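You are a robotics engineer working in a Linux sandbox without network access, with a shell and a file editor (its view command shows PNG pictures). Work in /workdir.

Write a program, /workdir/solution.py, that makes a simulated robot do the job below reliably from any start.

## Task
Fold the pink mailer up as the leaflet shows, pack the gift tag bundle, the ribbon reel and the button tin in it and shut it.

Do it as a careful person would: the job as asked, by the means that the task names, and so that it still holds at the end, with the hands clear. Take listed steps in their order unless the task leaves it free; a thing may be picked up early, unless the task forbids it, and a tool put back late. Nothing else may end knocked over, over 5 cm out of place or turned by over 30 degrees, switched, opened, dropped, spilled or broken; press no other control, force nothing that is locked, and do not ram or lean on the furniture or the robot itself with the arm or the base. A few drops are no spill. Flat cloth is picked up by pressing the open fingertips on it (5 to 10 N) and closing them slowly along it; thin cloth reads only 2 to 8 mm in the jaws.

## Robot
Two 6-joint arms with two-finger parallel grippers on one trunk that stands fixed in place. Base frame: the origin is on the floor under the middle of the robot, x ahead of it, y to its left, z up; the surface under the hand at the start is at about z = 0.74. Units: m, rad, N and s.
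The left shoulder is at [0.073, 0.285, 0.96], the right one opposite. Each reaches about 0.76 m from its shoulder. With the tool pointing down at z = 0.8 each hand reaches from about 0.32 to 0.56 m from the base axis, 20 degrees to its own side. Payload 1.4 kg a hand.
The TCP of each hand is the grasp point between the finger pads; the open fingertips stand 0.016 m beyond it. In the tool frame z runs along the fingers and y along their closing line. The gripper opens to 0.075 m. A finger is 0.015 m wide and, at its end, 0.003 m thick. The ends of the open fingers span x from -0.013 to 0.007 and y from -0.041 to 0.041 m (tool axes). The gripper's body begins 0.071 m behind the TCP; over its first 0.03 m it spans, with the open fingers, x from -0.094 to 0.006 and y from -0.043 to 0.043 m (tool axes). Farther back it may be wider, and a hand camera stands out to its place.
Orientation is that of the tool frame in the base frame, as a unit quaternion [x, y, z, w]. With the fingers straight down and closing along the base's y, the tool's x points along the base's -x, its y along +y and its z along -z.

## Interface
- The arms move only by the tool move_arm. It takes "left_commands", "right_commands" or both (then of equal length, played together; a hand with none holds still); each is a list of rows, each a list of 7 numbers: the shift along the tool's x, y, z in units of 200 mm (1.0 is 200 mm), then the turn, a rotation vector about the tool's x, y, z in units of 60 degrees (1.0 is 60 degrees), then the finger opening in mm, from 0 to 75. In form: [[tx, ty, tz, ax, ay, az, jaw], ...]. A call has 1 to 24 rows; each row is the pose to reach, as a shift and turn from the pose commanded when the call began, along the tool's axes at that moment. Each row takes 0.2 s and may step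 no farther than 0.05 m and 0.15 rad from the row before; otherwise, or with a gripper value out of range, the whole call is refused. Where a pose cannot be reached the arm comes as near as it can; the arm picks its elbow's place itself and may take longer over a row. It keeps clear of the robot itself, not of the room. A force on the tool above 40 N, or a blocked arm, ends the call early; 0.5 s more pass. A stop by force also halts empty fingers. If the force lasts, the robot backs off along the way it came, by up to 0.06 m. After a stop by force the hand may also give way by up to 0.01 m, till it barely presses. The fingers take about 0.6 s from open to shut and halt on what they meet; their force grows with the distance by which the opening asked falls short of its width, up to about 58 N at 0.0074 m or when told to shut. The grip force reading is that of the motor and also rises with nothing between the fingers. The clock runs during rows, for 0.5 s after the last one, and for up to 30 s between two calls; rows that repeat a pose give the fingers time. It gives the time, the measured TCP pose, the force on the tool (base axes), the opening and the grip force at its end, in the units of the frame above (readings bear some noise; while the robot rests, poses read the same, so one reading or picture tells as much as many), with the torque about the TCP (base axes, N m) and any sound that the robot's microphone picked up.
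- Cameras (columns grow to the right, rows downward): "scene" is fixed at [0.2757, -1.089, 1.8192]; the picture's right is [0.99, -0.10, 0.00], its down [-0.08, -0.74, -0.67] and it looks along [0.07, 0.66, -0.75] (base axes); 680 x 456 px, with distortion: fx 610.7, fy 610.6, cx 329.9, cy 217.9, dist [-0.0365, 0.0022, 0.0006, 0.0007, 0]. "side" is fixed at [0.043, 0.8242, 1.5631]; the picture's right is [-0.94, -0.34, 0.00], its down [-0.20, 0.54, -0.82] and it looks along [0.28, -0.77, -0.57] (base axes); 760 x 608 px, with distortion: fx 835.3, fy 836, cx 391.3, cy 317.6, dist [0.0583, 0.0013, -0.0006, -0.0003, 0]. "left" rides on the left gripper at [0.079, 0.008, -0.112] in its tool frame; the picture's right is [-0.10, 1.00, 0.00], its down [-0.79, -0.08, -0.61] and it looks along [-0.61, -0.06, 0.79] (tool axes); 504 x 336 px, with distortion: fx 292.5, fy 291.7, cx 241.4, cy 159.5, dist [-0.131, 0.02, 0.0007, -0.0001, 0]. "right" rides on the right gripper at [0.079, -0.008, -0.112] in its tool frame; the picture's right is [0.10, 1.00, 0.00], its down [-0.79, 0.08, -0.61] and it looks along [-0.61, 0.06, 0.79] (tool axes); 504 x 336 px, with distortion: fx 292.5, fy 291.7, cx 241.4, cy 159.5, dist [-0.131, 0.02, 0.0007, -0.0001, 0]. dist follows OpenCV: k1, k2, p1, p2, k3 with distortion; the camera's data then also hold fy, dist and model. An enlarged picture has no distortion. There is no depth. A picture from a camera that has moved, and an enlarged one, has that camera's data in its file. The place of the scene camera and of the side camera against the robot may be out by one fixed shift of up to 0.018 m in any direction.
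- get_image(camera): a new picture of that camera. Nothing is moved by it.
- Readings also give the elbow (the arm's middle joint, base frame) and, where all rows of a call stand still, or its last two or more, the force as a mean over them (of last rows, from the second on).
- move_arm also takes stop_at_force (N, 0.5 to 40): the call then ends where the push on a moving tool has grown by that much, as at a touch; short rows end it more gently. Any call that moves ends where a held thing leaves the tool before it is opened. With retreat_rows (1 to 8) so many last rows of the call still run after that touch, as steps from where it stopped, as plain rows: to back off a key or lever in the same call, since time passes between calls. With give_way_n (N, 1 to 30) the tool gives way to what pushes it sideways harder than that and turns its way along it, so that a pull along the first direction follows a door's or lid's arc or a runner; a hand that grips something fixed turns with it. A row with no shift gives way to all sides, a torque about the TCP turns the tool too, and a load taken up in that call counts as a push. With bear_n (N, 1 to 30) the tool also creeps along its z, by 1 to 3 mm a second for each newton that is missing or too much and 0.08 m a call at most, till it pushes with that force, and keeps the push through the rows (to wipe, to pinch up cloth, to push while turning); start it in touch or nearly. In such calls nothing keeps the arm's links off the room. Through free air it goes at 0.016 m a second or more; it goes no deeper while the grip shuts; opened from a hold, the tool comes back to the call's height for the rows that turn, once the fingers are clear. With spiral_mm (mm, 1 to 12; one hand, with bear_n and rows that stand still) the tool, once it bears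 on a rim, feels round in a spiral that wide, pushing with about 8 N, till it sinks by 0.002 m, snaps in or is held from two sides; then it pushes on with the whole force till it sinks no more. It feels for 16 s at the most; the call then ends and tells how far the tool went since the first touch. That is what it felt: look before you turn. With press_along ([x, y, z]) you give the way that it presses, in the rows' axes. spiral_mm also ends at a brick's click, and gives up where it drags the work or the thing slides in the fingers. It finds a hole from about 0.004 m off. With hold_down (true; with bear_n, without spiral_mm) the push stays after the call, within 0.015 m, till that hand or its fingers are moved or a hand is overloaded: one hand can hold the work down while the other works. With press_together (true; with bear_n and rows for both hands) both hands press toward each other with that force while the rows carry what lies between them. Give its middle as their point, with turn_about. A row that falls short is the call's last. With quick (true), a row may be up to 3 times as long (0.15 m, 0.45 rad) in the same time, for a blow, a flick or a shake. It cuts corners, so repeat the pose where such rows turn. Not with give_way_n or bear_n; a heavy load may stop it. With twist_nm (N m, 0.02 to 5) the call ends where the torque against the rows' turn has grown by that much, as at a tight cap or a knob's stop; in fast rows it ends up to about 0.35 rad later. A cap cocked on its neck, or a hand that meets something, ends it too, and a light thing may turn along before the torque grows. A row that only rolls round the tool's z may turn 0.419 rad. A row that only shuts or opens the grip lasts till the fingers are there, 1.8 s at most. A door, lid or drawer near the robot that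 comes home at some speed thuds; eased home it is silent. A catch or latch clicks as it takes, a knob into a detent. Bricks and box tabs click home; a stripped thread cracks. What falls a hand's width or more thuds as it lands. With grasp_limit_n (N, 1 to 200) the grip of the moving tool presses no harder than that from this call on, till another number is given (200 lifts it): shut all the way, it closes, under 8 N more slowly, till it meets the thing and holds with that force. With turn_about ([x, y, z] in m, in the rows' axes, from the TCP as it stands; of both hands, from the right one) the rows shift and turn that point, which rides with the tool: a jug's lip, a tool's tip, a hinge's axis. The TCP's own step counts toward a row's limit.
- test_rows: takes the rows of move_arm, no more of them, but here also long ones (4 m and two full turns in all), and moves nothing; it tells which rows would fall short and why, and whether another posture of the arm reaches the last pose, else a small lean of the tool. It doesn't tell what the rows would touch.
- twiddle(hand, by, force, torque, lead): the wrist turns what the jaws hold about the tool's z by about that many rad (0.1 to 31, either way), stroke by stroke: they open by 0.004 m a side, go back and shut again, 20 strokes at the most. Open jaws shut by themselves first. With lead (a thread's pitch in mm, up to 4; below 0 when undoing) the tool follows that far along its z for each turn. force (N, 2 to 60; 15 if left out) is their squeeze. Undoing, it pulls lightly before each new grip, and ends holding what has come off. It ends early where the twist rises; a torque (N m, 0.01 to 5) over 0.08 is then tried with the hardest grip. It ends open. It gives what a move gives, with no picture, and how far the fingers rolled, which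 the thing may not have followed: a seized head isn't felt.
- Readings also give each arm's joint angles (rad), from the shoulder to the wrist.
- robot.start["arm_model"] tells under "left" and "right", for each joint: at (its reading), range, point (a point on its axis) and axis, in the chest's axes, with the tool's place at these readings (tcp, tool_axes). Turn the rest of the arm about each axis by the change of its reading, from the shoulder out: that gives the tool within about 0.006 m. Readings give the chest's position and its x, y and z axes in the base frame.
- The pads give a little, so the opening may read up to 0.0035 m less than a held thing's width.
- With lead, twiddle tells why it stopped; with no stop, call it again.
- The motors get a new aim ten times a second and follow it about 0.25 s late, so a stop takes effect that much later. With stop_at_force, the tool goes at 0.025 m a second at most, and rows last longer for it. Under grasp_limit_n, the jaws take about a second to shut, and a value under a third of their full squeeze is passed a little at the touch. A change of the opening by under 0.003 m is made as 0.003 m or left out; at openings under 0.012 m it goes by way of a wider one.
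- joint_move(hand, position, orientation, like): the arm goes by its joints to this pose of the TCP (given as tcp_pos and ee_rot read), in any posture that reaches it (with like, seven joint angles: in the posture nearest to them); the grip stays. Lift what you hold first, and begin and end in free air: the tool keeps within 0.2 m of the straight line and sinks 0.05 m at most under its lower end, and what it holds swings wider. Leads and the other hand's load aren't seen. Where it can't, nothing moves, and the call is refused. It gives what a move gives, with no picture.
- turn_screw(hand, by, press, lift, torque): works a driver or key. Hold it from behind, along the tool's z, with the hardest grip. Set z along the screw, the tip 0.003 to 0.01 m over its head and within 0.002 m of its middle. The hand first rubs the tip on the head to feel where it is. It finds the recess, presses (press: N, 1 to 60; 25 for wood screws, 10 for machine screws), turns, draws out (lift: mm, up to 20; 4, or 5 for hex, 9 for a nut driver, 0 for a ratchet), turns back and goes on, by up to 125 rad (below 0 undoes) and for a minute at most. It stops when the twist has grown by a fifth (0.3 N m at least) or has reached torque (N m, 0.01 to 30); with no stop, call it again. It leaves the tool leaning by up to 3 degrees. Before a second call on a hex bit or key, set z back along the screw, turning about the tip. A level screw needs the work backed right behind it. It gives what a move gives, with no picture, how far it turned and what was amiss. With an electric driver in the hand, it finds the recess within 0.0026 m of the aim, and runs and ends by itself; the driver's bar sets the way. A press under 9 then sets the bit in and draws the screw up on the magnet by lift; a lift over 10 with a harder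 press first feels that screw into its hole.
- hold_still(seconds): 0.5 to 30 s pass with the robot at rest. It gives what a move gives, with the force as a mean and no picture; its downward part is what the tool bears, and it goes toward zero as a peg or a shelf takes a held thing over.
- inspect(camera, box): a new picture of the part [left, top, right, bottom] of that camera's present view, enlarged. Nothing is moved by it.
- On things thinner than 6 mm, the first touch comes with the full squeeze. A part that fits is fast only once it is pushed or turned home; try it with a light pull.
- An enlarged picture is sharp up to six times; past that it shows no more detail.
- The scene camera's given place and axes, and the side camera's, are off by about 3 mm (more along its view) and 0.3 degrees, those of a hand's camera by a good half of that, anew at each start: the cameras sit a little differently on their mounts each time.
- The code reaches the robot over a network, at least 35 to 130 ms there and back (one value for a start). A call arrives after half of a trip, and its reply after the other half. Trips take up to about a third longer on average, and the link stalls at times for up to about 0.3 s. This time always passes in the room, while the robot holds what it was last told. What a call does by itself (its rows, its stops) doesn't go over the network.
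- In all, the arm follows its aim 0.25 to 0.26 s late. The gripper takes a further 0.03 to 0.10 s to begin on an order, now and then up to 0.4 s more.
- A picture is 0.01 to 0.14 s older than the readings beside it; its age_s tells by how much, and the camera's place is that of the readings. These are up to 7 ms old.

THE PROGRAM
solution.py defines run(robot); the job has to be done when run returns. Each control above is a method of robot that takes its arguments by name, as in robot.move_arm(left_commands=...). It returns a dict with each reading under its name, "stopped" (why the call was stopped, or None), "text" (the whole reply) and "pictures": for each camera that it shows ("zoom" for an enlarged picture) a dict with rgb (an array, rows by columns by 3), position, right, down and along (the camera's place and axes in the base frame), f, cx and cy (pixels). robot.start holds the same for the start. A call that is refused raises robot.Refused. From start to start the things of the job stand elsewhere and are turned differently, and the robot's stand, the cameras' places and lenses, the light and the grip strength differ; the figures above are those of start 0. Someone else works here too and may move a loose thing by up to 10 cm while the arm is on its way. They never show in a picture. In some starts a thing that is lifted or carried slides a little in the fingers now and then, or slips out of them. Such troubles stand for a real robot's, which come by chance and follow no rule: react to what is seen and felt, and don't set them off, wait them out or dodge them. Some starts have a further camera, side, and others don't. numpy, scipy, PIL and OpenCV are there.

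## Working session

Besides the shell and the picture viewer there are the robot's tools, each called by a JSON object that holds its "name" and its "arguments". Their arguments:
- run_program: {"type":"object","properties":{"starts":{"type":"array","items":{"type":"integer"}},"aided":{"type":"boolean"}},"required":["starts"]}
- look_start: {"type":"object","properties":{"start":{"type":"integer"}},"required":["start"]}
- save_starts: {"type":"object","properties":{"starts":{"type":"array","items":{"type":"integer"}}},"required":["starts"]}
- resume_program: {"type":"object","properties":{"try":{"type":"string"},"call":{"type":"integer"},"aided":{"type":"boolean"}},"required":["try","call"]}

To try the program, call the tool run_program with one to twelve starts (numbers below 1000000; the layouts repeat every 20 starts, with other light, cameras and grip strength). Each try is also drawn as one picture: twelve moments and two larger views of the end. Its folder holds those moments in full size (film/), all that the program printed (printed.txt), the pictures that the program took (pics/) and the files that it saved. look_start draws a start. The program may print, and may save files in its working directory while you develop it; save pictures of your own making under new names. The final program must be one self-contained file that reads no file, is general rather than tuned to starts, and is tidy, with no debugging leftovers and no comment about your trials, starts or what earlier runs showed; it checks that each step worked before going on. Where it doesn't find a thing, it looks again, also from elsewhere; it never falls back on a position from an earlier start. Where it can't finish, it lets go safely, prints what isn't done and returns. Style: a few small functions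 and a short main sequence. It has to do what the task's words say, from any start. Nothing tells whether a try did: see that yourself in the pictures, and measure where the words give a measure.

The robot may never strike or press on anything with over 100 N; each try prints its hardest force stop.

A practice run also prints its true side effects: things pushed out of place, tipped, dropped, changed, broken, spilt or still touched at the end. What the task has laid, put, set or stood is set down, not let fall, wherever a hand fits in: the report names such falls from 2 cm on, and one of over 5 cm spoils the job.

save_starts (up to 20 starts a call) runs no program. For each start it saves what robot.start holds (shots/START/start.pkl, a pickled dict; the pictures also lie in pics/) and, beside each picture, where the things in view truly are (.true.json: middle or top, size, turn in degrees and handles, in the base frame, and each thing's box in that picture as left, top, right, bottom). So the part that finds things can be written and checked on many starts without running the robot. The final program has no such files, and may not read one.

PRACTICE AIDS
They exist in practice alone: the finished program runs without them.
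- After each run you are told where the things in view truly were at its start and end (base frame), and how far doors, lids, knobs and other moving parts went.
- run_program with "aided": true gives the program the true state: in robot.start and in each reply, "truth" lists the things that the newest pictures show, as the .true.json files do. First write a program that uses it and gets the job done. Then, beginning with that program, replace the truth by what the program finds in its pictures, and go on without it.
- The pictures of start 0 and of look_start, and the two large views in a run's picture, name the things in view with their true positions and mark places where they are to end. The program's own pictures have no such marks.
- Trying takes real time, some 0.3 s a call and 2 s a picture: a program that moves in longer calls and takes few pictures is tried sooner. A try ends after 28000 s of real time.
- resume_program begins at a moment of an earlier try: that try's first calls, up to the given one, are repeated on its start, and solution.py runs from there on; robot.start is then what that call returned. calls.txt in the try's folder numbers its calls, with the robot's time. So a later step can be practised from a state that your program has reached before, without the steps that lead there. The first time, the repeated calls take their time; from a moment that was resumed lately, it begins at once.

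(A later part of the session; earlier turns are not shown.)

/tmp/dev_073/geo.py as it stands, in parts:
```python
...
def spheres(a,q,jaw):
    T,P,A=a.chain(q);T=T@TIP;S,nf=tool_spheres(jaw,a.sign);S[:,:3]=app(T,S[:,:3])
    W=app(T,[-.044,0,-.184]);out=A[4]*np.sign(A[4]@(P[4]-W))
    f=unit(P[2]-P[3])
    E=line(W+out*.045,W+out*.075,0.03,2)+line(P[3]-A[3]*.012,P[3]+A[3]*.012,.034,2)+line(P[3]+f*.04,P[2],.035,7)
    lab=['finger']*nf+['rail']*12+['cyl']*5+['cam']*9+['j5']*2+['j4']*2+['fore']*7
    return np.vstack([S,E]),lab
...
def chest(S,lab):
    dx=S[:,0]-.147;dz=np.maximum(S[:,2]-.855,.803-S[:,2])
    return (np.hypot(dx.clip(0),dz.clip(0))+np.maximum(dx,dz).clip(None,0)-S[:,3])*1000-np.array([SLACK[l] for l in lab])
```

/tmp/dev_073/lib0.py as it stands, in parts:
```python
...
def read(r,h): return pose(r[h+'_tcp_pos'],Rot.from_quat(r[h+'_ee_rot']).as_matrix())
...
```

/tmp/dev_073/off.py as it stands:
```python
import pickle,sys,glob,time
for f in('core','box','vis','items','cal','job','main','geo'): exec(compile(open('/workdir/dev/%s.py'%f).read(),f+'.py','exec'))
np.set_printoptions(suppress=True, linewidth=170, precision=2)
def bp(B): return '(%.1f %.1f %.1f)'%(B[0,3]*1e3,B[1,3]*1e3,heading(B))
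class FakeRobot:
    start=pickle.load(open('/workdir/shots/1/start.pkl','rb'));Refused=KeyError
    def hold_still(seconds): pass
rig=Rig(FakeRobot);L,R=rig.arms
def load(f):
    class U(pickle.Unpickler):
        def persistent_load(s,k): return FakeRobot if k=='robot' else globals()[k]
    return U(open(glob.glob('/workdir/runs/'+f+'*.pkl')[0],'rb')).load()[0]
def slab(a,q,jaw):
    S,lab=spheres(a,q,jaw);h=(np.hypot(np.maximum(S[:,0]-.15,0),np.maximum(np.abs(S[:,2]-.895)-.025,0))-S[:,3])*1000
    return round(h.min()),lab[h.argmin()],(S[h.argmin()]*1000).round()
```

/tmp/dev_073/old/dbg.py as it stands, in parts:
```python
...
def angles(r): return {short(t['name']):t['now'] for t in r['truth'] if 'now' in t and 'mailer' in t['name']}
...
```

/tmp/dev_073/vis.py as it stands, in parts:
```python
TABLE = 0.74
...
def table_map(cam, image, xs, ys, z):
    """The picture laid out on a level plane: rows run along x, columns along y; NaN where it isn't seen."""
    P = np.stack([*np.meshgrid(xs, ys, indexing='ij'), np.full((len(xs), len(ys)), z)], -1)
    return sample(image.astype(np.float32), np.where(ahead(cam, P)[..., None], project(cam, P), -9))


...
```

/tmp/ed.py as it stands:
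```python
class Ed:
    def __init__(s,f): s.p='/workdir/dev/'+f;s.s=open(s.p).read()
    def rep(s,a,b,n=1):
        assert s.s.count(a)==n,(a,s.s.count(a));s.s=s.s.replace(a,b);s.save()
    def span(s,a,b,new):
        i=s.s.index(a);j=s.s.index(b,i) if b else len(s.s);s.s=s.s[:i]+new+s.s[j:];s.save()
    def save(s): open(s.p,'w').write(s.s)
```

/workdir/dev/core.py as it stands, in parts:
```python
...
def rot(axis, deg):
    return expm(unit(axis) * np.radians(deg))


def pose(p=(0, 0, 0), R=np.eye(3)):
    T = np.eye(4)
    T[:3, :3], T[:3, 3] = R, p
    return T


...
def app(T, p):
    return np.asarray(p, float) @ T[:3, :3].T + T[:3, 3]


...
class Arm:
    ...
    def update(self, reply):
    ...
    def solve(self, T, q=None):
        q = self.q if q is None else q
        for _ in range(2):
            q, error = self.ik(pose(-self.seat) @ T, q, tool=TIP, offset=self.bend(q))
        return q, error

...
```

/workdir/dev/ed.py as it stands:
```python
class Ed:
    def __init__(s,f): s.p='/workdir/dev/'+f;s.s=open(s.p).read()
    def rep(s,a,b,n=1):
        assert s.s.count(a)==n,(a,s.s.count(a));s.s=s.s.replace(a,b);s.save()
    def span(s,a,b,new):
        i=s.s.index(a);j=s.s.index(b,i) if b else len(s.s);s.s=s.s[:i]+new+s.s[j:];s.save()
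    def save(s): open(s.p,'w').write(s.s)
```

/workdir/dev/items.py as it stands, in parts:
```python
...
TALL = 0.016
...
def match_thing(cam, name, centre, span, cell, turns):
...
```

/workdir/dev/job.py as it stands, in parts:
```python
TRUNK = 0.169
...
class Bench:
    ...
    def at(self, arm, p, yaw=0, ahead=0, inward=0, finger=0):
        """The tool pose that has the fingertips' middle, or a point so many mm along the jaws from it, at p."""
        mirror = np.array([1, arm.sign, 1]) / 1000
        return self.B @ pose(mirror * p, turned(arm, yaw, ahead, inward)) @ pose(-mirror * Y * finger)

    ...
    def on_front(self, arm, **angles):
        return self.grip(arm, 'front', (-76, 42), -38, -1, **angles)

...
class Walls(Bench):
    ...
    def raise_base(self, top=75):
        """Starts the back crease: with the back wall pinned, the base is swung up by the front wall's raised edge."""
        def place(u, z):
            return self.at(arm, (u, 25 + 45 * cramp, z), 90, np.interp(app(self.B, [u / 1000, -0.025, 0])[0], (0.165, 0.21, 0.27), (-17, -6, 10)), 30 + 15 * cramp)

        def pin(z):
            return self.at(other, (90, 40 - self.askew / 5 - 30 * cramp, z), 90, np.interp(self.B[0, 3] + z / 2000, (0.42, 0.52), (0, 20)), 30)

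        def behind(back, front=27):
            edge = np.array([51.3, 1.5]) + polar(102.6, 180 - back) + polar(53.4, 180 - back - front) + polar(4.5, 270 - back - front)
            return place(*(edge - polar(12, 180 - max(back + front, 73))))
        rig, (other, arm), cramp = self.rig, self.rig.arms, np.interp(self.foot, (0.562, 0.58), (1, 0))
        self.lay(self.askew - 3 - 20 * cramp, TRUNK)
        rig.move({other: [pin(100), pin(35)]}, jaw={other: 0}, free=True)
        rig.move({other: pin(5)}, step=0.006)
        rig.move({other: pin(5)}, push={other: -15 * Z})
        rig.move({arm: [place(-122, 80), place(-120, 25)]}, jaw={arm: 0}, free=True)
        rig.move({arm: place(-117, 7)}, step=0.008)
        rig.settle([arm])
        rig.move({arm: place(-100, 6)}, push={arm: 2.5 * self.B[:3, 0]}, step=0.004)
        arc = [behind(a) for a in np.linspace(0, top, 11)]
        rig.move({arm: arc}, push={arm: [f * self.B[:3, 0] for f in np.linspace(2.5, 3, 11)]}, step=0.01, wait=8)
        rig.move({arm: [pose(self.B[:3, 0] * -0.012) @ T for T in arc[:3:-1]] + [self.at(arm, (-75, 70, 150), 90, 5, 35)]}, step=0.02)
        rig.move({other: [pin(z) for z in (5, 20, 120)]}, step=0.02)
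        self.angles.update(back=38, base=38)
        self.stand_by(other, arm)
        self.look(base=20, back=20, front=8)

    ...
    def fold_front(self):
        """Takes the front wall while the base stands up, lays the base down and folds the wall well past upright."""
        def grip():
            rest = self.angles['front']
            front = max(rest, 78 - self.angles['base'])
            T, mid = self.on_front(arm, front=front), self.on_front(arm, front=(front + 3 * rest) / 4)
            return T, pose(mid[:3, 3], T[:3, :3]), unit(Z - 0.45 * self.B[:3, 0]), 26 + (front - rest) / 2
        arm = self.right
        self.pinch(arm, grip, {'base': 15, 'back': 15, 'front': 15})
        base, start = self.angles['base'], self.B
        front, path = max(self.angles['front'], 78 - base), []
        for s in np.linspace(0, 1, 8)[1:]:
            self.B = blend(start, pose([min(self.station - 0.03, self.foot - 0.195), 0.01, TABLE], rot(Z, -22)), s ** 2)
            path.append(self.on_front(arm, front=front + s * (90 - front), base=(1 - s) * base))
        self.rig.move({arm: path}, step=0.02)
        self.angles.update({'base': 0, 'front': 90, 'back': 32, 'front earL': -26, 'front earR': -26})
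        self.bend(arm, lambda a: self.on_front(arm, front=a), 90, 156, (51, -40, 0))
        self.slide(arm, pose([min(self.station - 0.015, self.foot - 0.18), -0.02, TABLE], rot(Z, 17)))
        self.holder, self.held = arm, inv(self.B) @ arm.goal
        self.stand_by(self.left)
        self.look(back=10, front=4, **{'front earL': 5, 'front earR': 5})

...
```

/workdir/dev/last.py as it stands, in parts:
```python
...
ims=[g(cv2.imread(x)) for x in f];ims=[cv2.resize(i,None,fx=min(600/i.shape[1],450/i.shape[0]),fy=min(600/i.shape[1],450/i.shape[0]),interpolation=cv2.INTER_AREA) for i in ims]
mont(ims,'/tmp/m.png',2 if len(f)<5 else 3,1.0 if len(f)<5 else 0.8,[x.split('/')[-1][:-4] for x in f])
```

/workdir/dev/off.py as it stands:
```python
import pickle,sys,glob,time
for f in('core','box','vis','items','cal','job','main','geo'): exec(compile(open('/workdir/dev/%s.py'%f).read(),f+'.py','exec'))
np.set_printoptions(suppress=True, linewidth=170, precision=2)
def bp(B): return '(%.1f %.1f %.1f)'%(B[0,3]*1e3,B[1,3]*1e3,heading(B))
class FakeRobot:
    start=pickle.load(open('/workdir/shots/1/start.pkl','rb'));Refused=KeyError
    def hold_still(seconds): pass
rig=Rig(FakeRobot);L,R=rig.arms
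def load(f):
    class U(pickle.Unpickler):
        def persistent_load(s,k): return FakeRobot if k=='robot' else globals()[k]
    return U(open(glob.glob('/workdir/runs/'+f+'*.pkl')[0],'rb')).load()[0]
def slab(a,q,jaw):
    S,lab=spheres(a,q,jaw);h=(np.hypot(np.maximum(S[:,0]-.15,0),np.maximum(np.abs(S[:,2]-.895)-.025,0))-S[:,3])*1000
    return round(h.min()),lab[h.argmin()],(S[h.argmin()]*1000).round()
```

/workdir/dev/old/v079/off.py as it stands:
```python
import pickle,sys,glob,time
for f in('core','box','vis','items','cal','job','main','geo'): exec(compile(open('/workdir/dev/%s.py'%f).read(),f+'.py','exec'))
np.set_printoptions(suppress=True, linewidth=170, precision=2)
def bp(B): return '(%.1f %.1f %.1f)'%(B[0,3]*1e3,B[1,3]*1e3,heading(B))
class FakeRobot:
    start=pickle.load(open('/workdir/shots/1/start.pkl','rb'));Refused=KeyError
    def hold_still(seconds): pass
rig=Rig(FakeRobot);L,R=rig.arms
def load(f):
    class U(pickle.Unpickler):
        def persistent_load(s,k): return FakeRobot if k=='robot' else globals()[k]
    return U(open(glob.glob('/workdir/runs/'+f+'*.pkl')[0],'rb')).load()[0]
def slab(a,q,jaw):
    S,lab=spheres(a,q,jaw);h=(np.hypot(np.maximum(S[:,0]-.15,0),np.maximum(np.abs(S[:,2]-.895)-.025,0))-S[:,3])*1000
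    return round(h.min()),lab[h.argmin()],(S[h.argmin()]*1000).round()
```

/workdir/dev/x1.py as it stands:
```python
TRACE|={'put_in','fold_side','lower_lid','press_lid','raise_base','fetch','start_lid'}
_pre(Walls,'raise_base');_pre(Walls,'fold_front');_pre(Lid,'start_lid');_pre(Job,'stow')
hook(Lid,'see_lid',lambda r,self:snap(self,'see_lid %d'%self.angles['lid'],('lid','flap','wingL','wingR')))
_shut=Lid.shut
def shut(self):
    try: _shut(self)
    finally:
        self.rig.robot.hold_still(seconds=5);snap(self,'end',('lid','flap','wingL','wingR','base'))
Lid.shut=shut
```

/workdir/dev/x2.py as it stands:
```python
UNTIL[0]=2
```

```bash
cd /workdir; for d in runs/088_start* ; do echo $d $(grep "look flip_front/look.*front=" $d/log.txt | grep -o "front=.*") "|" $(grep "look raise_base" $d/log.txt | grep -o "base=.*") "|" $(grep "raise_base:1063" $d/log.txt | cut -c22-); done
```

```text
runs/088_start142 front=4/3 front=13/13 | base=39/39 front=14/15 back=39/? | R (43 -29 147) e(14 -4 5) F(-11 1 -1) w0.0
runs/088_start144 front=12/? | base=38/38 front=16/16 back=38/? | R (44 -25 149) e(15 0 7) F(-8 -5 -2) w0.0
runs/088_start145 front=3/4 front=13/14 | base=38/39 front=16/16 back=39/? | R (44 -30 149) e(15 -5 7) F(-12 2 -2) w0.0
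runs/088_start147 | |
runs/088_start149 | |
runs/088_start151 front=13/? | base=37/38 front=15/15 back=37/? | R (42 -23 150) e(13 2 8) F(-9 -4 -1) w0.0
runs/088_start152 front=11/? | base=38/38 front=14/14 back=37/? | R (43 -22 151) e(14 3 9) F(-8 -4 -2) w0.0
runs/088_start153 front=13/? | base=37/37 front=16/16 back=37/? | R (41 -23 149) e(12 2 7) F(-9 -4 -2) w0.0
runs/088_start154 front=10/? | base=38/38 front=13/13 back=38/? | R (40 -22 149) e(11 3 7) F(-9 -3 -2) w0.0
runs/088_start157 front=10/? | base=38/38 front=13/14 back=37/? | R (42 -21 150) e(13 4 8) F(-10 -4 -2) w0.0
runs/088_start158 front=5/5 front=13/13 | base=8/8 front=25/? back=8/8 base=9/9 front=26/? back=9/9 base=10/9 front=26/? back=9/9 | R (51 -31 150) e(22 -6 8) F(-9 1 -2) w0.0 R (52 -30 150) e(23 -5 8) F(-9 2 -2) w0.0 R (53 -30 151) e(24 -5 9) F(-9 2 -2) w0.0
runs/088_start159 front=3/? | base=38/38 front=18/18 back=37/? | R (41 -24 149) e(12 1 7) F(-9 -4 -2) w0.0
```

```bash
cd /workdir/dev; cat > e1.py <<'E'
from ed import Ed
j=Ed('job.py')
j.span("            return self.at(arm, (u, 25 + 45 * cramp","\n\n        def pin","""            v = 25 + 55 * cramped
            return self.at(arm, (u, v, z), 90, np.interp(app(self.B, [u / 1000, -v / 1000, 0])[0], (0.21, 0.23, 0.255), (-13, -5, 10)), 30 + 16 * cramped)""")
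j.rep("30 * cramp, z)","35 * cramped, z)")
j.rep("cramp = self.rig, self.rig.arms, np.interp(self.foot, (0.562, 0.58), (1, 0))","cramped = self.rig, self.rig.arms, self.foot < 0.575")
j.rep("20 * cramp, TRUNK","20 * cramped, TRUNK")
j.rep("push={arm: 2.5 * self.B[:3, 0]}","push={arm: (2.5 + cramped) * self.B[:3, 0]}")
j.rep("np.linspace(2.5, 3, 11)","np.linspace(2.5 + cramped, 3, 11)")
E
python3 e1.py; python3 dry.py 0.554 2>&1 | cut -c1-250 | grep raise_base; ./mk.sh x1.py x2.py
```

```text
raise_base                 table=14(Rcam) boxleaf=-1()
raise_base/stand_by        boxleaf=-1()
```

{"name": "resume_program", "arguments": {"try": "088_start158", "call": 158, "aided": true}}

```text
start 158: the program ran to its end; ended at 292 s after 67 calls; force stops 0; side effects: none; picture: runs/092_start158/film.png
truly, at the start (base frame, m): pink mailer middle [0.274, 0.033, 0.741], turned -74.0 degrees; gift tag bundle middle [0.354, 0.294, 0.748], turned 140.0 degrees; pink mailer inside top [0.278, 0.034, 0.743], turned -74.0 degrees; ribbon reel middle [0.241, -0.234, 0.748], turned 152.0 degrees; button tin middle [0.258, -0.353, 0.748], turned 28.0 degrees; pink mailer right inner wall middle [0.325, -0.138, 0.741], turned to 0.0 degrees (shut 90.0, open 0.0); pink mailer right wall top middle [0.316, -0.11, 0.741], turned to -0.0 degrees (shut 90.0, open 0.0); pink mailer right outer wall middle [0.308, -0.082, 0.741], turned to -0.0 degrees (shut 90.0, open 0.0); pink mailer right front ear middle [0.232, -0.096, 0.741], turned to -0.0 degrees (shut 90.0, open 0.0); pink mailer left outer wall middle [0.241, 0.149, 0.741], turned to -0.0 degrees (shut 90.0, open 0.0); pink mailer left wall top middle [0.232, 0.177, 0.741], turned to -0.0 degrees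 (shut 90.0, open 0.0); pink mailer left front ear middle [0.169, 0.12, 0.741], turned to -0.0 degrees (shut 90.0, open 0.0); pink mailer left back ear middle [0.316, 0.163, 0.741], turned to 0.0 degrees (shut 90.0, open 0.0); pink mailer right back ear middle [0.379, -0.053, 0.741], turned to 0.0 degrees (shut 90.0, open 0.0); pink mailer front wall middle [0.2, 0.012, 0.741], turned to 0.0 degrees (shut 90.0, open 0.0); pink mailer back wall middle [0.349, 0.055, 0.741], turned to -0.0 degrees (shut 90.0, open 0.0)
truly, at the end (base frame, m): pink mailer middle [0.376, -0.025, 0.741], turned -64.0 degrees; gift tag bundle middle [0.364, 0.326, 0.748], turned 139.0 degrees; pink mailer inside top [0.379, -0.023, 0.743], turned -64.0 degrees; ribbon reel middle [0.366, -0.331, 0.748], turned 152.0 degrees; button tin middle [0.258, -0.353, 0.748], turned 28.0 degrees; pink mailer left lid wing middle [0.382, 0.09, 0.845], turned to -4.8 degrees (shut 90.0, open 0.0); pink mailer left inner wall middle [0.298, 0.136, 0.743], turned to -0.0 degrees (shut 90.0, open 0.0); pink mailer right front ear middle [0.368, -0.15, 0.767], turned to -26.5 degrees (shut 90.0, open 0.0); pink mailer right inner wall middle [0.453, -0.186, 0.742], turned to -0.0 degrees (shut 90.0, open 0.0); pink mailer right lid wing middle [0.468, -0.093, 0.845], turned to 0.2 degrees (shut 90.0, open 0.0); pink mailer left wall top middle [0.311, 0.11, 0.742], turned to 0.5 degrees (shut 90.0, open 0.0); pink mailer right wall top middle [0.441, -0.16, 0.742], turned to 0.5 degrees (shut 90.0, open 0.0); pink mailer left back ear middle [0.377, 0.1, 0.767], turned to -9.1 degrees (shut 90.0, open 0.0); pink mailer right outer wall middle [0.428, -0.133, 0.742], turned to 0.2 degrees (shut 90.0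, open 0.0); pink mailer left outer wall middle [0.324, 0.083, 0.742], turned to 0.7 degrees (shut 90.0, open 0.0); pink mailer left front ear middle [0.273, 0.048, 0.767], turned to -26.5 degrees (shut 90.0, open 0.0)
truly, parts that move: pink mailer right inner wall turns from 90 (shut) to 0 (open) degrees: 0 at the start, 0 to 0 on the way, -0 at the end; pink mailer right wall top turns from 90 (shut) to 0 (open) degrees: -0 at the start, -0 to 0.7 on the way, 0.5 at the end; pink mailer right outer wall turns from 90 (shut) to 0 (open) degrees: -0 at the start, -0 to 2.9 on the way, 0.2 at the end; pink mailer right front ear turns from 90 (shut) to 0 (open) degrees: -0 at the start, -49.7 to 1.4 on the way, -26.5 at the end; pink mailer left outer wall turns from 90 (shut) to 0 (open) degrees: -0 at the start, -0 to 3.1 on the way, 0.7 at the end; pink mailer left wall top turns from 90 (shut) to 0 (open) degrees: -0 at the start, -0 to 0.6 on the way, 0.5 at the end; pink mailer left front ear turns from 90 (shut) to 0 (open) degrees: -0 at the start, -49.7 to 0.2 on the way, -26.5 at the end; pink mailer left back ear turns from 90 (shut) to 0 (open) degrees: 0 at the start, -33.8 to 20.6 on the way, -9.1 at the end
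done
```

```bash
cd /workdir; cut -c1-250 runs/092_start158/log.txt
```

```text
 158 RESUMED /workdir/runs/088_start158/ck1_158.json 0.0341
 163 look drag/look (323.6 13.2 43.2) err(0.9 -0.2 -0.7)
 173 look drag/look (298.4 -1.4 29.2) moved(-3.4 -0.2 6.5) err(0.0 -0.8 -0.6)
 174 ~raise_base:1056 L (85 4 31) e(-5 8 -4) F(0 -1 3) w0.0
 175 ~raise_base:1057 L (89 -6 7) e(-1 -1 2) F(1 0 3) w0.0
 176 ~raise_base:1058 L (88 -1 2) e(-2 4 -3) F(-1 4 16) w0.0
 177 ~raise_base:1059 R (-126 -82 25) e(-6 -2 -0) F(2 -1 3) w0.0
 178 ~raise_base:1060 R (-116 -82 7) e(1 -2 0) F(1 -2 4) w0.0
 179 ~raise_base:1061 R (-119 -79 6) e(-2 1 -1) F(-0 -2 3) w0.0
 180 ~raise_base:1061 R (-120 -79 7) e(-3 1 -0) F(-4 1 0) w0.0
 181 ~raise_base:1061 R (-116 -80 8) e(1 0 1) F(-5 0 1) w0.0
 182 ~raise_base:1062 R (-103 -82 6) e(-3 -2 -0) F(-1 -4 1) w0.0
 184 ~raise_base:1064 R (41 -81 147) e(12 -1 5) F(-9 1 -1) w0.0
 185 ~raise_base:1065 R (-70 -69 153) e(5 1 3) F(-2 -2 -4) w0.0
 186 ~raise_base:1066 L (93 -9 123) e(3 -4 3) F(0 1 -4) w0.0
 191 look raise_base/look (299.2 -1.7 29.6) err(-0.6 -0.5 -0.2) base=38/38 front=17/? back=37/?
 191 CK ck1_191 fold_front t=209
 194 pinched fold_walls/fold_front R (-30 -39 94) e(5 3 6) F(-7 2 2) w2.3
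 196 HEARD fold_front/bend the right forearm leant on something, up to 8 N 
 197 HEARD fold_front/bend the right forearm leant on something, up to 7 N 
 198 HEARD fold_front/bend the right forearm leant on something, up to 7 N 
 199 HEARD fold_front/bend the right forearm leant on something, up to 6 N 
 205 look fold_front/look (376.4 -17.8 18.2) err(0.0 -0.2 -0.7) front=89/89 back=25/25 feL=-27/-27 feR=-26/-27
 205 CK ck1_205 fold_back t=246
 208 pinched fold_walls/fold_back L (74 110 20) e(-0 -1 -1) F(8 1 -4) w2.0
 223 look fold_back/look (384.7 -21.5 26.1) moved(8.1 -6.4 8.1) err(-1.0 -0.7 -0.7) front=89/? back=88/? beL=-9/-9 beR=-19/?
 223 CK ck2_223 end t=290
 225 done t=290 real=226 wL=-5 iL=-0 feR=-26 iR=-0 wR=0 tL=0 tR=0 beL=-9 oR=0 oL=1 feL=-26 base=0
```

```bash
cd /workdir; grep -h "leant" runs/0[78]*/log.txt | cut -c6-200 | sed 's/[0-9]* N//' | sort | uniq -c; grep -c "leant" runs/08[48]*/log.txt | grep -v ":0"; ls runs/092_start158/film | head -20; cd dev; cat > t1.py <<'E'
exec(open('/workdir/dev/off.py').read())
job=load('092_start158/ck1_191');L,R=job.rig.arms
for x,psi in((.359,-22),(.39,-22),(.359,-10)):
  job.B=pose([x,0.01,TABLE],rot(Z,psi));job.angles.update({'base': 0, 'front': 90, 'back': 32, 'front earL': -26, 'front earR': -26})
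  q=R.rest
  for a in(90,120,140,156):
    T=job.on_front(R,front=a);q,e=R.solve(T,q);S,lab=spheres(R,q,3);lab=np.array(lab)
    out=''
    for l in('rail','cyl','cam','j5','j4','fore'):
        s=S[lab==l];h=chest(s,[l]*len(s))+SLACK[l];lf=((job.foot-s[:,0])*.883+(s[:,2]-.74)*.47-s[:,3])*1000
        out+=' %s z%.0f c%.0f l%.0f|'%(l,((s[:,2]-s[:,3]-.74)*1000).min(),h.min(),lf.min())
    print(x,psi,a,out,(S[lab=='j4'][0,:3]*1000).round())
E
python3 t1.py
```

```text
     45 HEARD fold_front/bend the right forearm leant on something, up to  
      1 HEARD fold_side/seat_tab the right forearm leant on something, up to  
      2 HEARD put_aside/shove the right forearm leant on something, up to  
      1 HEARD seat_tab/settle the right forearm leant on something, up to  
runs/084_start126/log.txt:4
runs/084_start130/log.txt:4
runs/088_start142/log.txt:4
runs/088_start145/log.txt:4
00_169s.png
01_178s.png
02_189s.png
03_199s.png
04_213s.png
05_224s.png
06_240s.png
07_253s.png
08_266s.png
09_282s.png
10_292s.png
11_292s.png
0.359 -22 90  rail z85 c83 l257| cyl z116 c105 l284| cam z66 c70 l304| j5 z188 c146 l299| j4 z220 c127 l358| fore z252 c153 l394| [ 245. -121.  994.]
0.359 -22 120  rail z58 c134 l184| cyl z97 c170 l214| cam z56 c107 l253| j5 z152 c223 l182| j4 z204 c185 l265| fore z234 c193 l303| [ 341. -140.  978.]
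0.359 -22 140  rail z30 c166 l140| cyl z65 c206 l160| cam z39 c128 l207| j5 z96 c267 l103| j4 z165 c229 l190| fore z195 c219 l228| [ 406. -148.  939.]
0.359 -22 156  rail z4 c188 l111| cyl z32 c226 l116| cam z22 c141 l174| j5 z26 c292 l48| j4 z116 c268 l122| fore z145 c222 l161| [ 457. -149.  890.]
0.39 -22 90  rail z86 c114 l230| cyl z117 c134 l257| cam z66 c101 l277| j5 z188 c174 l268| j4 z221 c144 l333| fore z252 c165 l370| [ 274. -118.  995.]
0.39 -22 120  rail z59 c165 l157| cyl z98 c201 l187| cam z56 c138 l226| j5 z151 c254 l152| j4 z205 c214 l237| fore z233 c215 l276| [ 374. -138.  979.]
0.39 -22 140  rail z31 c197 l113| cyl z66 c237 l133| cam z40 c158 l180| j5 z93 c298 l73| j4 z165 c262 l160| fore z192 c235 l199| [ 441. -146.  939.]
0.39 -22 156  rail z5 c219 l84| cyl z33 c257 l89| cam z23 c172 l147| j5 z21 c323 l20| j4 z115 c304 l91| fore z140 c221 l131| [ 492. -147.  889.]
0.359 -10 90  rail z85 c97 l244| cyl z117 c118 l272| cam z66 c107 l272| j5 z186 c165 l272| j4 z223 c142 l341| fore z255 c164 l377| [ 267. -132.  997.]
0.359 -10 120  rail z60 c151 l176| cyl z99 c187 l200| cam z58 c147 l231| j5 z143 c249 l148| j4 z208 c223 l232| fore z236 c222 l271| [ 382. -128.  982.]
0.359 -10 140  rail z33 c185 l131| cyl z68 c226 l136| cam z42 c168 l184| j5 z73 c294 l69| j4 z162 c278 l142| fore z187 c235 l182| [ 459. -124.  936.]
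0.359 -10 156  rail z9 c205 l104| cyl z37 c245 l93| cam z28 c177 l154| j5 z9 c312 l27| j4 z110 c315 l78| fore z132 c207 l118| [ 504. -123.  884.]
```

View /workdir/runs/092_start158/film.png

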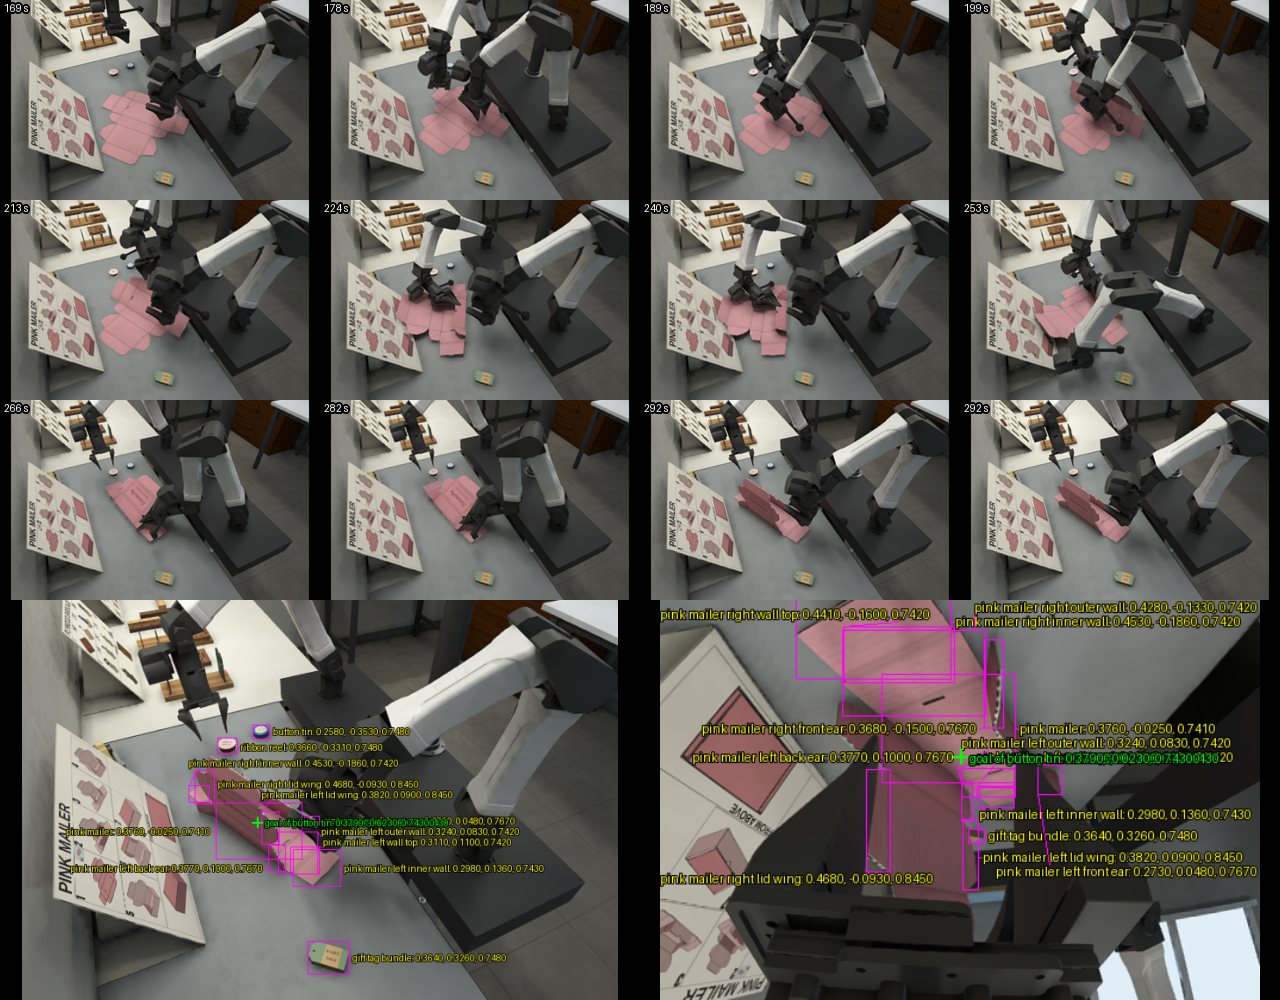

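```bash
cd /workdir; sed -i 's/self.foot - 0.195)/self.foot - 0.22)/' dev/job.py; ls runs/088_start149/pics | head -40; cat runs/088_start149/log.txt | cut -c1-150 | head -50; ls runs/*/thing*.pkl | wc -l; ls shots/ | wc -l; ls shots/1 shots/1/pics; grep -h "thing" runs/08[48]*/log.txt | awk '{k=$3" "$4; n[k]++; s[k]=s[k]" "$5} END{for(k in n) print k,n[k]}'
```

```text
000_left.json
000_left.png
000_right.json
000_right.png
000_scene.json
000_scene.png
000_side.json
000_side.png
002_scene.json
002_scene.png
003_side.json
003_side.png
004_left.json
004_left.png
005_right.json
005_right.png
007_left.json
007_left.png
008_right.json
008_right.png
011_left.json
011_left.png
012_right.json
012_right.png
014_left.json
014_left.png
015_right.json
015_right.png
018_zoom.json
018_zoom.png
019_zoom.json
019_zoom.png
020_scene.json
020_scene.png
021_side.json
021_side.png
022_left.json
022_left.png
023_right.json
023_right.png
  14 survey 1 [0.4 0.5 0.9 0.5 0.9 0.6] [([-0.3, -0.3, 0.1, 2.5, -0.1, 1.6], [6.0, 1.0, 0.0]), ([-0.2, -0.1, 0.3, 0.0, -0.3, -0.7], [-6.0, -1.0, 6.0])
  17 align (484.1 74.8 -44.3) true (492.0 74.0 -44.0) {'scene': [-5.0, 8.0, -8.0], 'side': [-6.0, 12.0, -10.0]}
  26 thing find tag 0.88 (573.0 423.0 -75.0) (577.0 423.0 -75) z8
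  26 thing find reel 0.87 (412.0 -248.0 0.0) (420.0 -248.0 -19) z8
  26 thing find tin 0.87 (501.0 -263.0 0.0) (509.0 -257.0 -154) z8
  28 thing sight tin 0.88 (502.0 -258.0 0.0) (509.0 -257.0 -154) z8
  40 thing find tag 0.88 (573.0 423.0 -75.0) (577.0 423.0 -75) z8
  40 thing find reel 0.87 (412.0 -248.0 0.0) (420.0 -248.0 -19) z8
  40 thing find tin 0.88 (506.0 -339.0 0.0) (516.0 -333.0 -154) z8
  42 thing sight reel 0.61 (414.0 -249.0 0.0) (420.0 -248.0 -19) z8
  52 thing find tag 0.88 (573.0 423.0 -75.0) (577.0 423.0 -75) z8
  52 thing find reel 0.58 False (421.0 -329.0 -16) z8
  52 thing find tin 0.88 (506.0 -339.0 0.0) (516.0 -333.0 -154) z8
  57 thing find reel 0.54 False (421.0 -329.0 -16) z8
  62 thing find reel 0.58 False (421.0 -329.0 -16) z8
  67 thing find reel 0.58 False (421.0 -329.0 -16) z8
  72 thing find reel 0.58 False (421.0 -329.0 -16) z8
  77 thing find reel 0.58 False (421.0 -329.0 -16) z8
  80 FAILED the ribbon reel is not in sight @ lay_out/make_room/clear/find t=69 real=134 front=0 feL=-0 iR=0 feR=-0 tR=-0 beR=0 wR=0 oL=-0 tL=-0 oR=-0
356
40
shots/1:
pics
start.pkl

shots/1/pics:
000_left.json
000_left.png
000_left.true.json
000_right.json
000_right.png
000_right.true.json
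000_scene.json
000_scene.png
000_scene.true.json
000_side.json
000_side.png
000_side.true.json
ck4_426 pack 1
ck4_406 pack 1
ck4_339 pack 1
ck4_341 pack 1
ck4_374 pack 1
ck4_295 pack 1
sight reel 30
sight tag 48
ck4_379 pack 1
ck4_357 pack 1
find tag 85
ck4_392 pack 1
sight tin 27
ck4_345 pack 1
ck4_314 pack 1
ck4_403 pack 1
find tin 125
ck4_391 pack 1
ck4_299 pack 1
ck4_366 pack 1
lower_lid/descend stopped 1
fold_front/bend the 16
shut/start_lid stopped 1
ck4_387 pack 1
start_lid/fold_flap stopped 1
lock_tab/roll stopped 32
find reel 119
ck4_320 pack 1
ck4_397 pack 1
```

```bash
cd /workdir; grep -h " thing " runs/08[48]*/log.txt | awk '{k=$3" "$4; s[k]=s[k]" "$5} END{for(k in s) {print k":",s[k]}}' | python3 -c "
import sys
for l in sys.stdin:
    k,v=l.split(':');v=sorted(map(float,v.split()));print(k,v[:12],v[len(v)//2],v[-1])"
cd dev; cat > t1.py <<'E'
exec(open('/workdir/dev/off.py').read())
def fat(c): return {**c,'rgb':cv2.imdecode(c['jpg'],1)}
rows=[]
for f in sorted(glob.glob('/workdir/runs/08[48]*/thing*.pkl')):
    d=pickle.load(open(f,'rb'))
    if 'reel' in d['name'] and d['t']:
        cam=fat(d['cams'][0]);c=np.array(d['t']['centre']);xs,ys=(c[i]+np.arange(-.05,.05,.001) for i in(0,1))
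        im=np.nan_to_num(table_map(cam,cam['rgb'],xs,ys,TABLE+TALL)).astype(np.uint8)
        _,x,y,t=match_thing(cam,d['name'],np.array(d['a'][0]),d['a'][1],0.003,[0]);v=match_thing(cam,d['name'],np.array([x,y,TABLE]),(.008,.008),0.001,[0])[0]
        im=np.ascontiguousarray(im[::-1,::-1]);cv2.putText(im,'%s %.2f'%(f.split('start')[1][:3],v),(0,10),0,.35,(255,255,0));rows.append(im[:100,:100])
while len(rows)%10: rows.append(rows[0]*0)
M=np.vstack([np.hstack(rows[i:i+10]) for i in range(0,len(rows),10)]);cv2.imwrite('/tmp/m.png',cv2.resize(M,None,fx=1.5,fy=1.5)[...,::-1])
E
python3 t1.py
```

```text
sight reel [0.59, 0.6, 0.61, 0.61, 0.61, 0.62, 0.62, 0.62, 0.62, 0.63, 0.64, 0.71] 0.74 0.77
sight tag [0.6, 0.6, 0.6, 0.6, 0.61, 0.61, 0.61, 0.61, 0.62, 0.62, 0.62, 0.62] 0.87 0.93
find tag [0.86, 0.86, 0.86, 0.86, 0.86, 0.87, 0.87, 0.88, 0.88, 0.88, 0.88, 0.88] 0.89 0.92
sight tin [0.82, 0.87, 0.88, 0.88, 0.88, 0.88, 0.88, 0.88, 0.88, 0.88, 0.88, 0.88] 0.89 0.91
find tin [0.79, 0.79, 0.8, 0.81, 0.81, 0.81, 0.85, 0.85, 0.85, 0.85, 0.86, 0.87] 0.9 0.94Traceback (most recent call last):
  File "<string>", line 4, in <module>
    k,v=l.split(':');v=sorted(map(float,v.split()));print(k,v[:12],v[len(v)//2],v[-1])
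                       ~~~~~~^^^^^^^^^^^^^^^^^^^^^^
ValueError: could not convert string to float: 'in'
```

View /tmp/m.png

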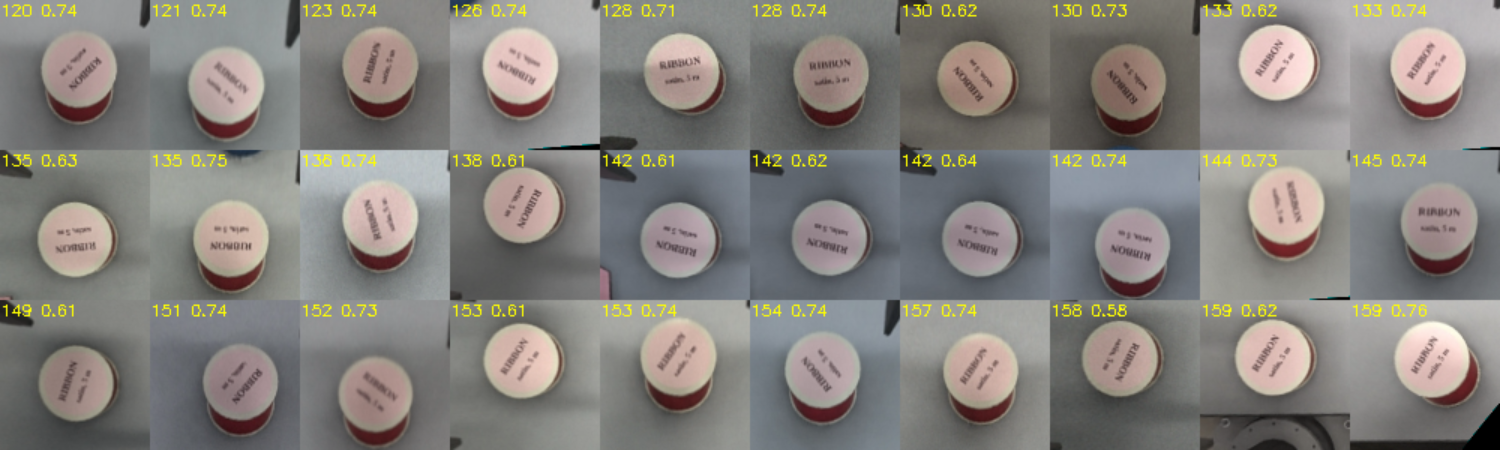

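```bash
cd /workdir; cut -c1-200 runs/088_start147/log.txt | head -24; python3 - <<'E'
import cv2,glob,numpy as np
fs=sorted(glob.glob('/workdir/runs/088_start147/pics/0*_left.png'))[1:9]
ims=[cv2.imread(f) for f in fs]
for im,f in zip(ims,fs): cv2.putText(im,f[-12:-4],(5,20),0,.7,(0,255,255),2)
ims.append(cv2.resize(cv2.imread('/workdir/runs/088_start147/pics/000_scene.png'),(504,336)))
cv2.imwrite('/tmp/m.png',np.vstack([np.hstack(ims[i:i+3]) for i in(0,3,6)]))
E
grep -h "^ *1[0-9] survey" runs/08[48]*/log.txt | cut -c1-60
```

```text
  14 survey 1 [0.4 0.4 0.6] [([0.0, 0.0, 0.0, 0.0, 0.0, 0.0], [0.0, 0.0, 0.0]), ([-0.0, -0.6, -0.0, 1.5, -2.4, -0.5], [0.0, -0.0, 0.0])]
  17 align (430.2 -223.7 -7.9) true (439.0 -230.0 -9.0) {'scene': [-23.0, 3.0, -3.0], 'side': [-13.0, 3.0, -2.0]}
  26 thing find tag 0.89 (636.0 23.0 -174.0) (649.0 13.0 -175) z8
  26 thing find reel 0.83 (331.0 -417.0 0.0) (337.0 -422.0 146) z8
  26 thing find tin 0.88 (462.0 -511.0 0.0) (465.0 -520.0 70) z8
  27 ~fetch:1470 L (134 272 46) e(-7 2 -12) F(1 -0 2) w69.8
  28 thing sight tag 0.60 (608.0 24.0 -174.0) (649.0 13.0 -175) z8
  29 ~fetch:1470 L (105 270 46) e(-9 2 -11) F(1 -1 3) w69.8
  30 thing sight tag 0.60 (601.0 24.0 -171.0) (649.0 13.0 -175) z8
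  31 ~fetch:1470 L (137 266 34) e(2 -2 -0) F(-11 6 2) w69.8
  32 ~fetch:1470 L (134 272 33) e(-2 3 -1) F(-10 6 1) w69.8
  33 ~fetch:1470 L (136 269 35) e(1 0 1) F(-2 2 0) w69.8
  34 ~fetch:1470 L (136 270 3) e(0 1 -1) F(0 -1 3) w69.8
  35 ~fetch:1470 L (135 270 2) e(0 1 -2) F(-2 2 3) w48.8
  36 ~fetch:1470 L (135 270 1) e(-0 1 -3) F(-1 1 3) w0.0
  37 ~fetch:1470 L (135 270 1) e(-0 1 -3) F(-3 3 3) w71.7
  38 ~fetch:1470 L (142 267 93) e(7 -2 9) F(-1 1 -4) w71.7
  43 thing find tag 0.89 (636.0 23.0 -174.0) (649.0 13.0 -175) z8
  43 thing find reel 0.83 (331.0 -417.0 0.0) (337.0 -422.0 146) z8
  43 thing find tin 0.89 (459.0 -511.0 0.0) (465.0 -520.0 70) z8
  44 ~fetch:1470 L (134 271 48) e(-8 -0 -10) F(0 -0 2) w71.7
  45 thing sight tag 0.61 (609.0 23.0 -174.0) (649.0 13.0 -175) z8
  46 ~fetch:1470 L (109 269 48) e(-6 2 -9) F(0 -1 2) w71.7
  47 thing sight tag 0.60 (603.0 25.0 -174.0) (649.0 13.0 -175) z8
  14 survey 1 [0.7 0.8 0.7 0.4 0.8 0.4] [([0.2, 0.2, -0.1, 0
  14 survey 1 [0.3 0.5 1.1 0.8 0.7 0.5] [([0.1, -0.3, -0.1, 
  14 survey 1 [0.7 0.3 0.4 0.5 1.1 0.5] [([-0.0, -0.7, -0.2,
  14 survey 1 [0.5 0.8 0.8 0.6 0.9 0.5] [([0.2, 0.1, -0.0, -
  14 survey 1 [0.5 0.6 0.2 0.6 0.5 0.8] [([-0.3, 0.2, 0.2, -
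  14 survey 1 [0.3 0.3 1.2 0.8 0.9 0.9] [([-0.3, -0.2, -0.1,
  14 survey 1 [0.3 0.3 0.5 0.6 0.6 0.7] [([0.1, -0.1, -0.0, 
  14 survey 1 [0.4 0.4 0.6 0.3 0.8 0.5] [([-0.7, 0.1, 0.0, 0
  14 survey 1 [0.5 0.3 0.9 0.2 0.5 0.4] [([-0.4, -0.4, -0.0,
  14 survey 1 [0.6 0.7 0.4 0.7 0.8 0.5] [([-0.3, -0.6, 0.1, 
  14 survey 1 [0.5 0.6 0.8 0.5 0.7 0.7] [([0.2, 0.2, -0.2, -
  14 survey 1 [0.6 0.5 0.6 0.3 0.9 0.8] [([-0.5, -0.3, -0.2,
  14 survey 1 [0.5 0.7 0.5 0.7 0.6 0.6] [([-0.1, 0.1, 0.1, 1
  14 survey 1 [0.4 0.5 1.6 0.5 1.2 0.6] [([0.1, 0.2, -0.1, -
  14 survey 1 [0.3 0.6 1.6 1.  1.3 1.3] [([-0.2, -0.1, 0.3, 
  14 survey 1 [0.4 0.4 0.6] [([0.0, 0.0, 0.0, 0.0, 0.0, 0.0]
  14 survey 1 [0.4 0.5 0.9 0.5 0.9 0.6] [([-0.3, -0.3, 0.1, 
  14 survey 1 [0.3 0.5 0.4 0.4 0.5 0.5] [([-0.7, 0.1, 0.0, 0
  14 survey 1 [0.4 0.3 0.5 0.6 0.7 0.5] [([-0.4, -0.2, 0.1, 
  14 survey 1 [0.5 0.6 2.1 0.4 1.7 0.5] [([-0.5, -0.4, -0.0,
  14 survey 1 [0.5 0.8 0.8 0.4 0.6 0.8] [([0.1, 0.1, 0.3, -1
  14 survey 1 [0.5 0.4 0.8 0.3 0.9 0.4] [([-0.3, -0.3, -0.0,
  14 survey 1 [0.7 0.5 0.4 0.3 0.7 0.6] [([-0.6, -0.3, -0.1,
  14 survey 1 [0.3 0.2 0.7 0.4 0.6 0.6] [([0.3, -0.3, -0.3, 
```

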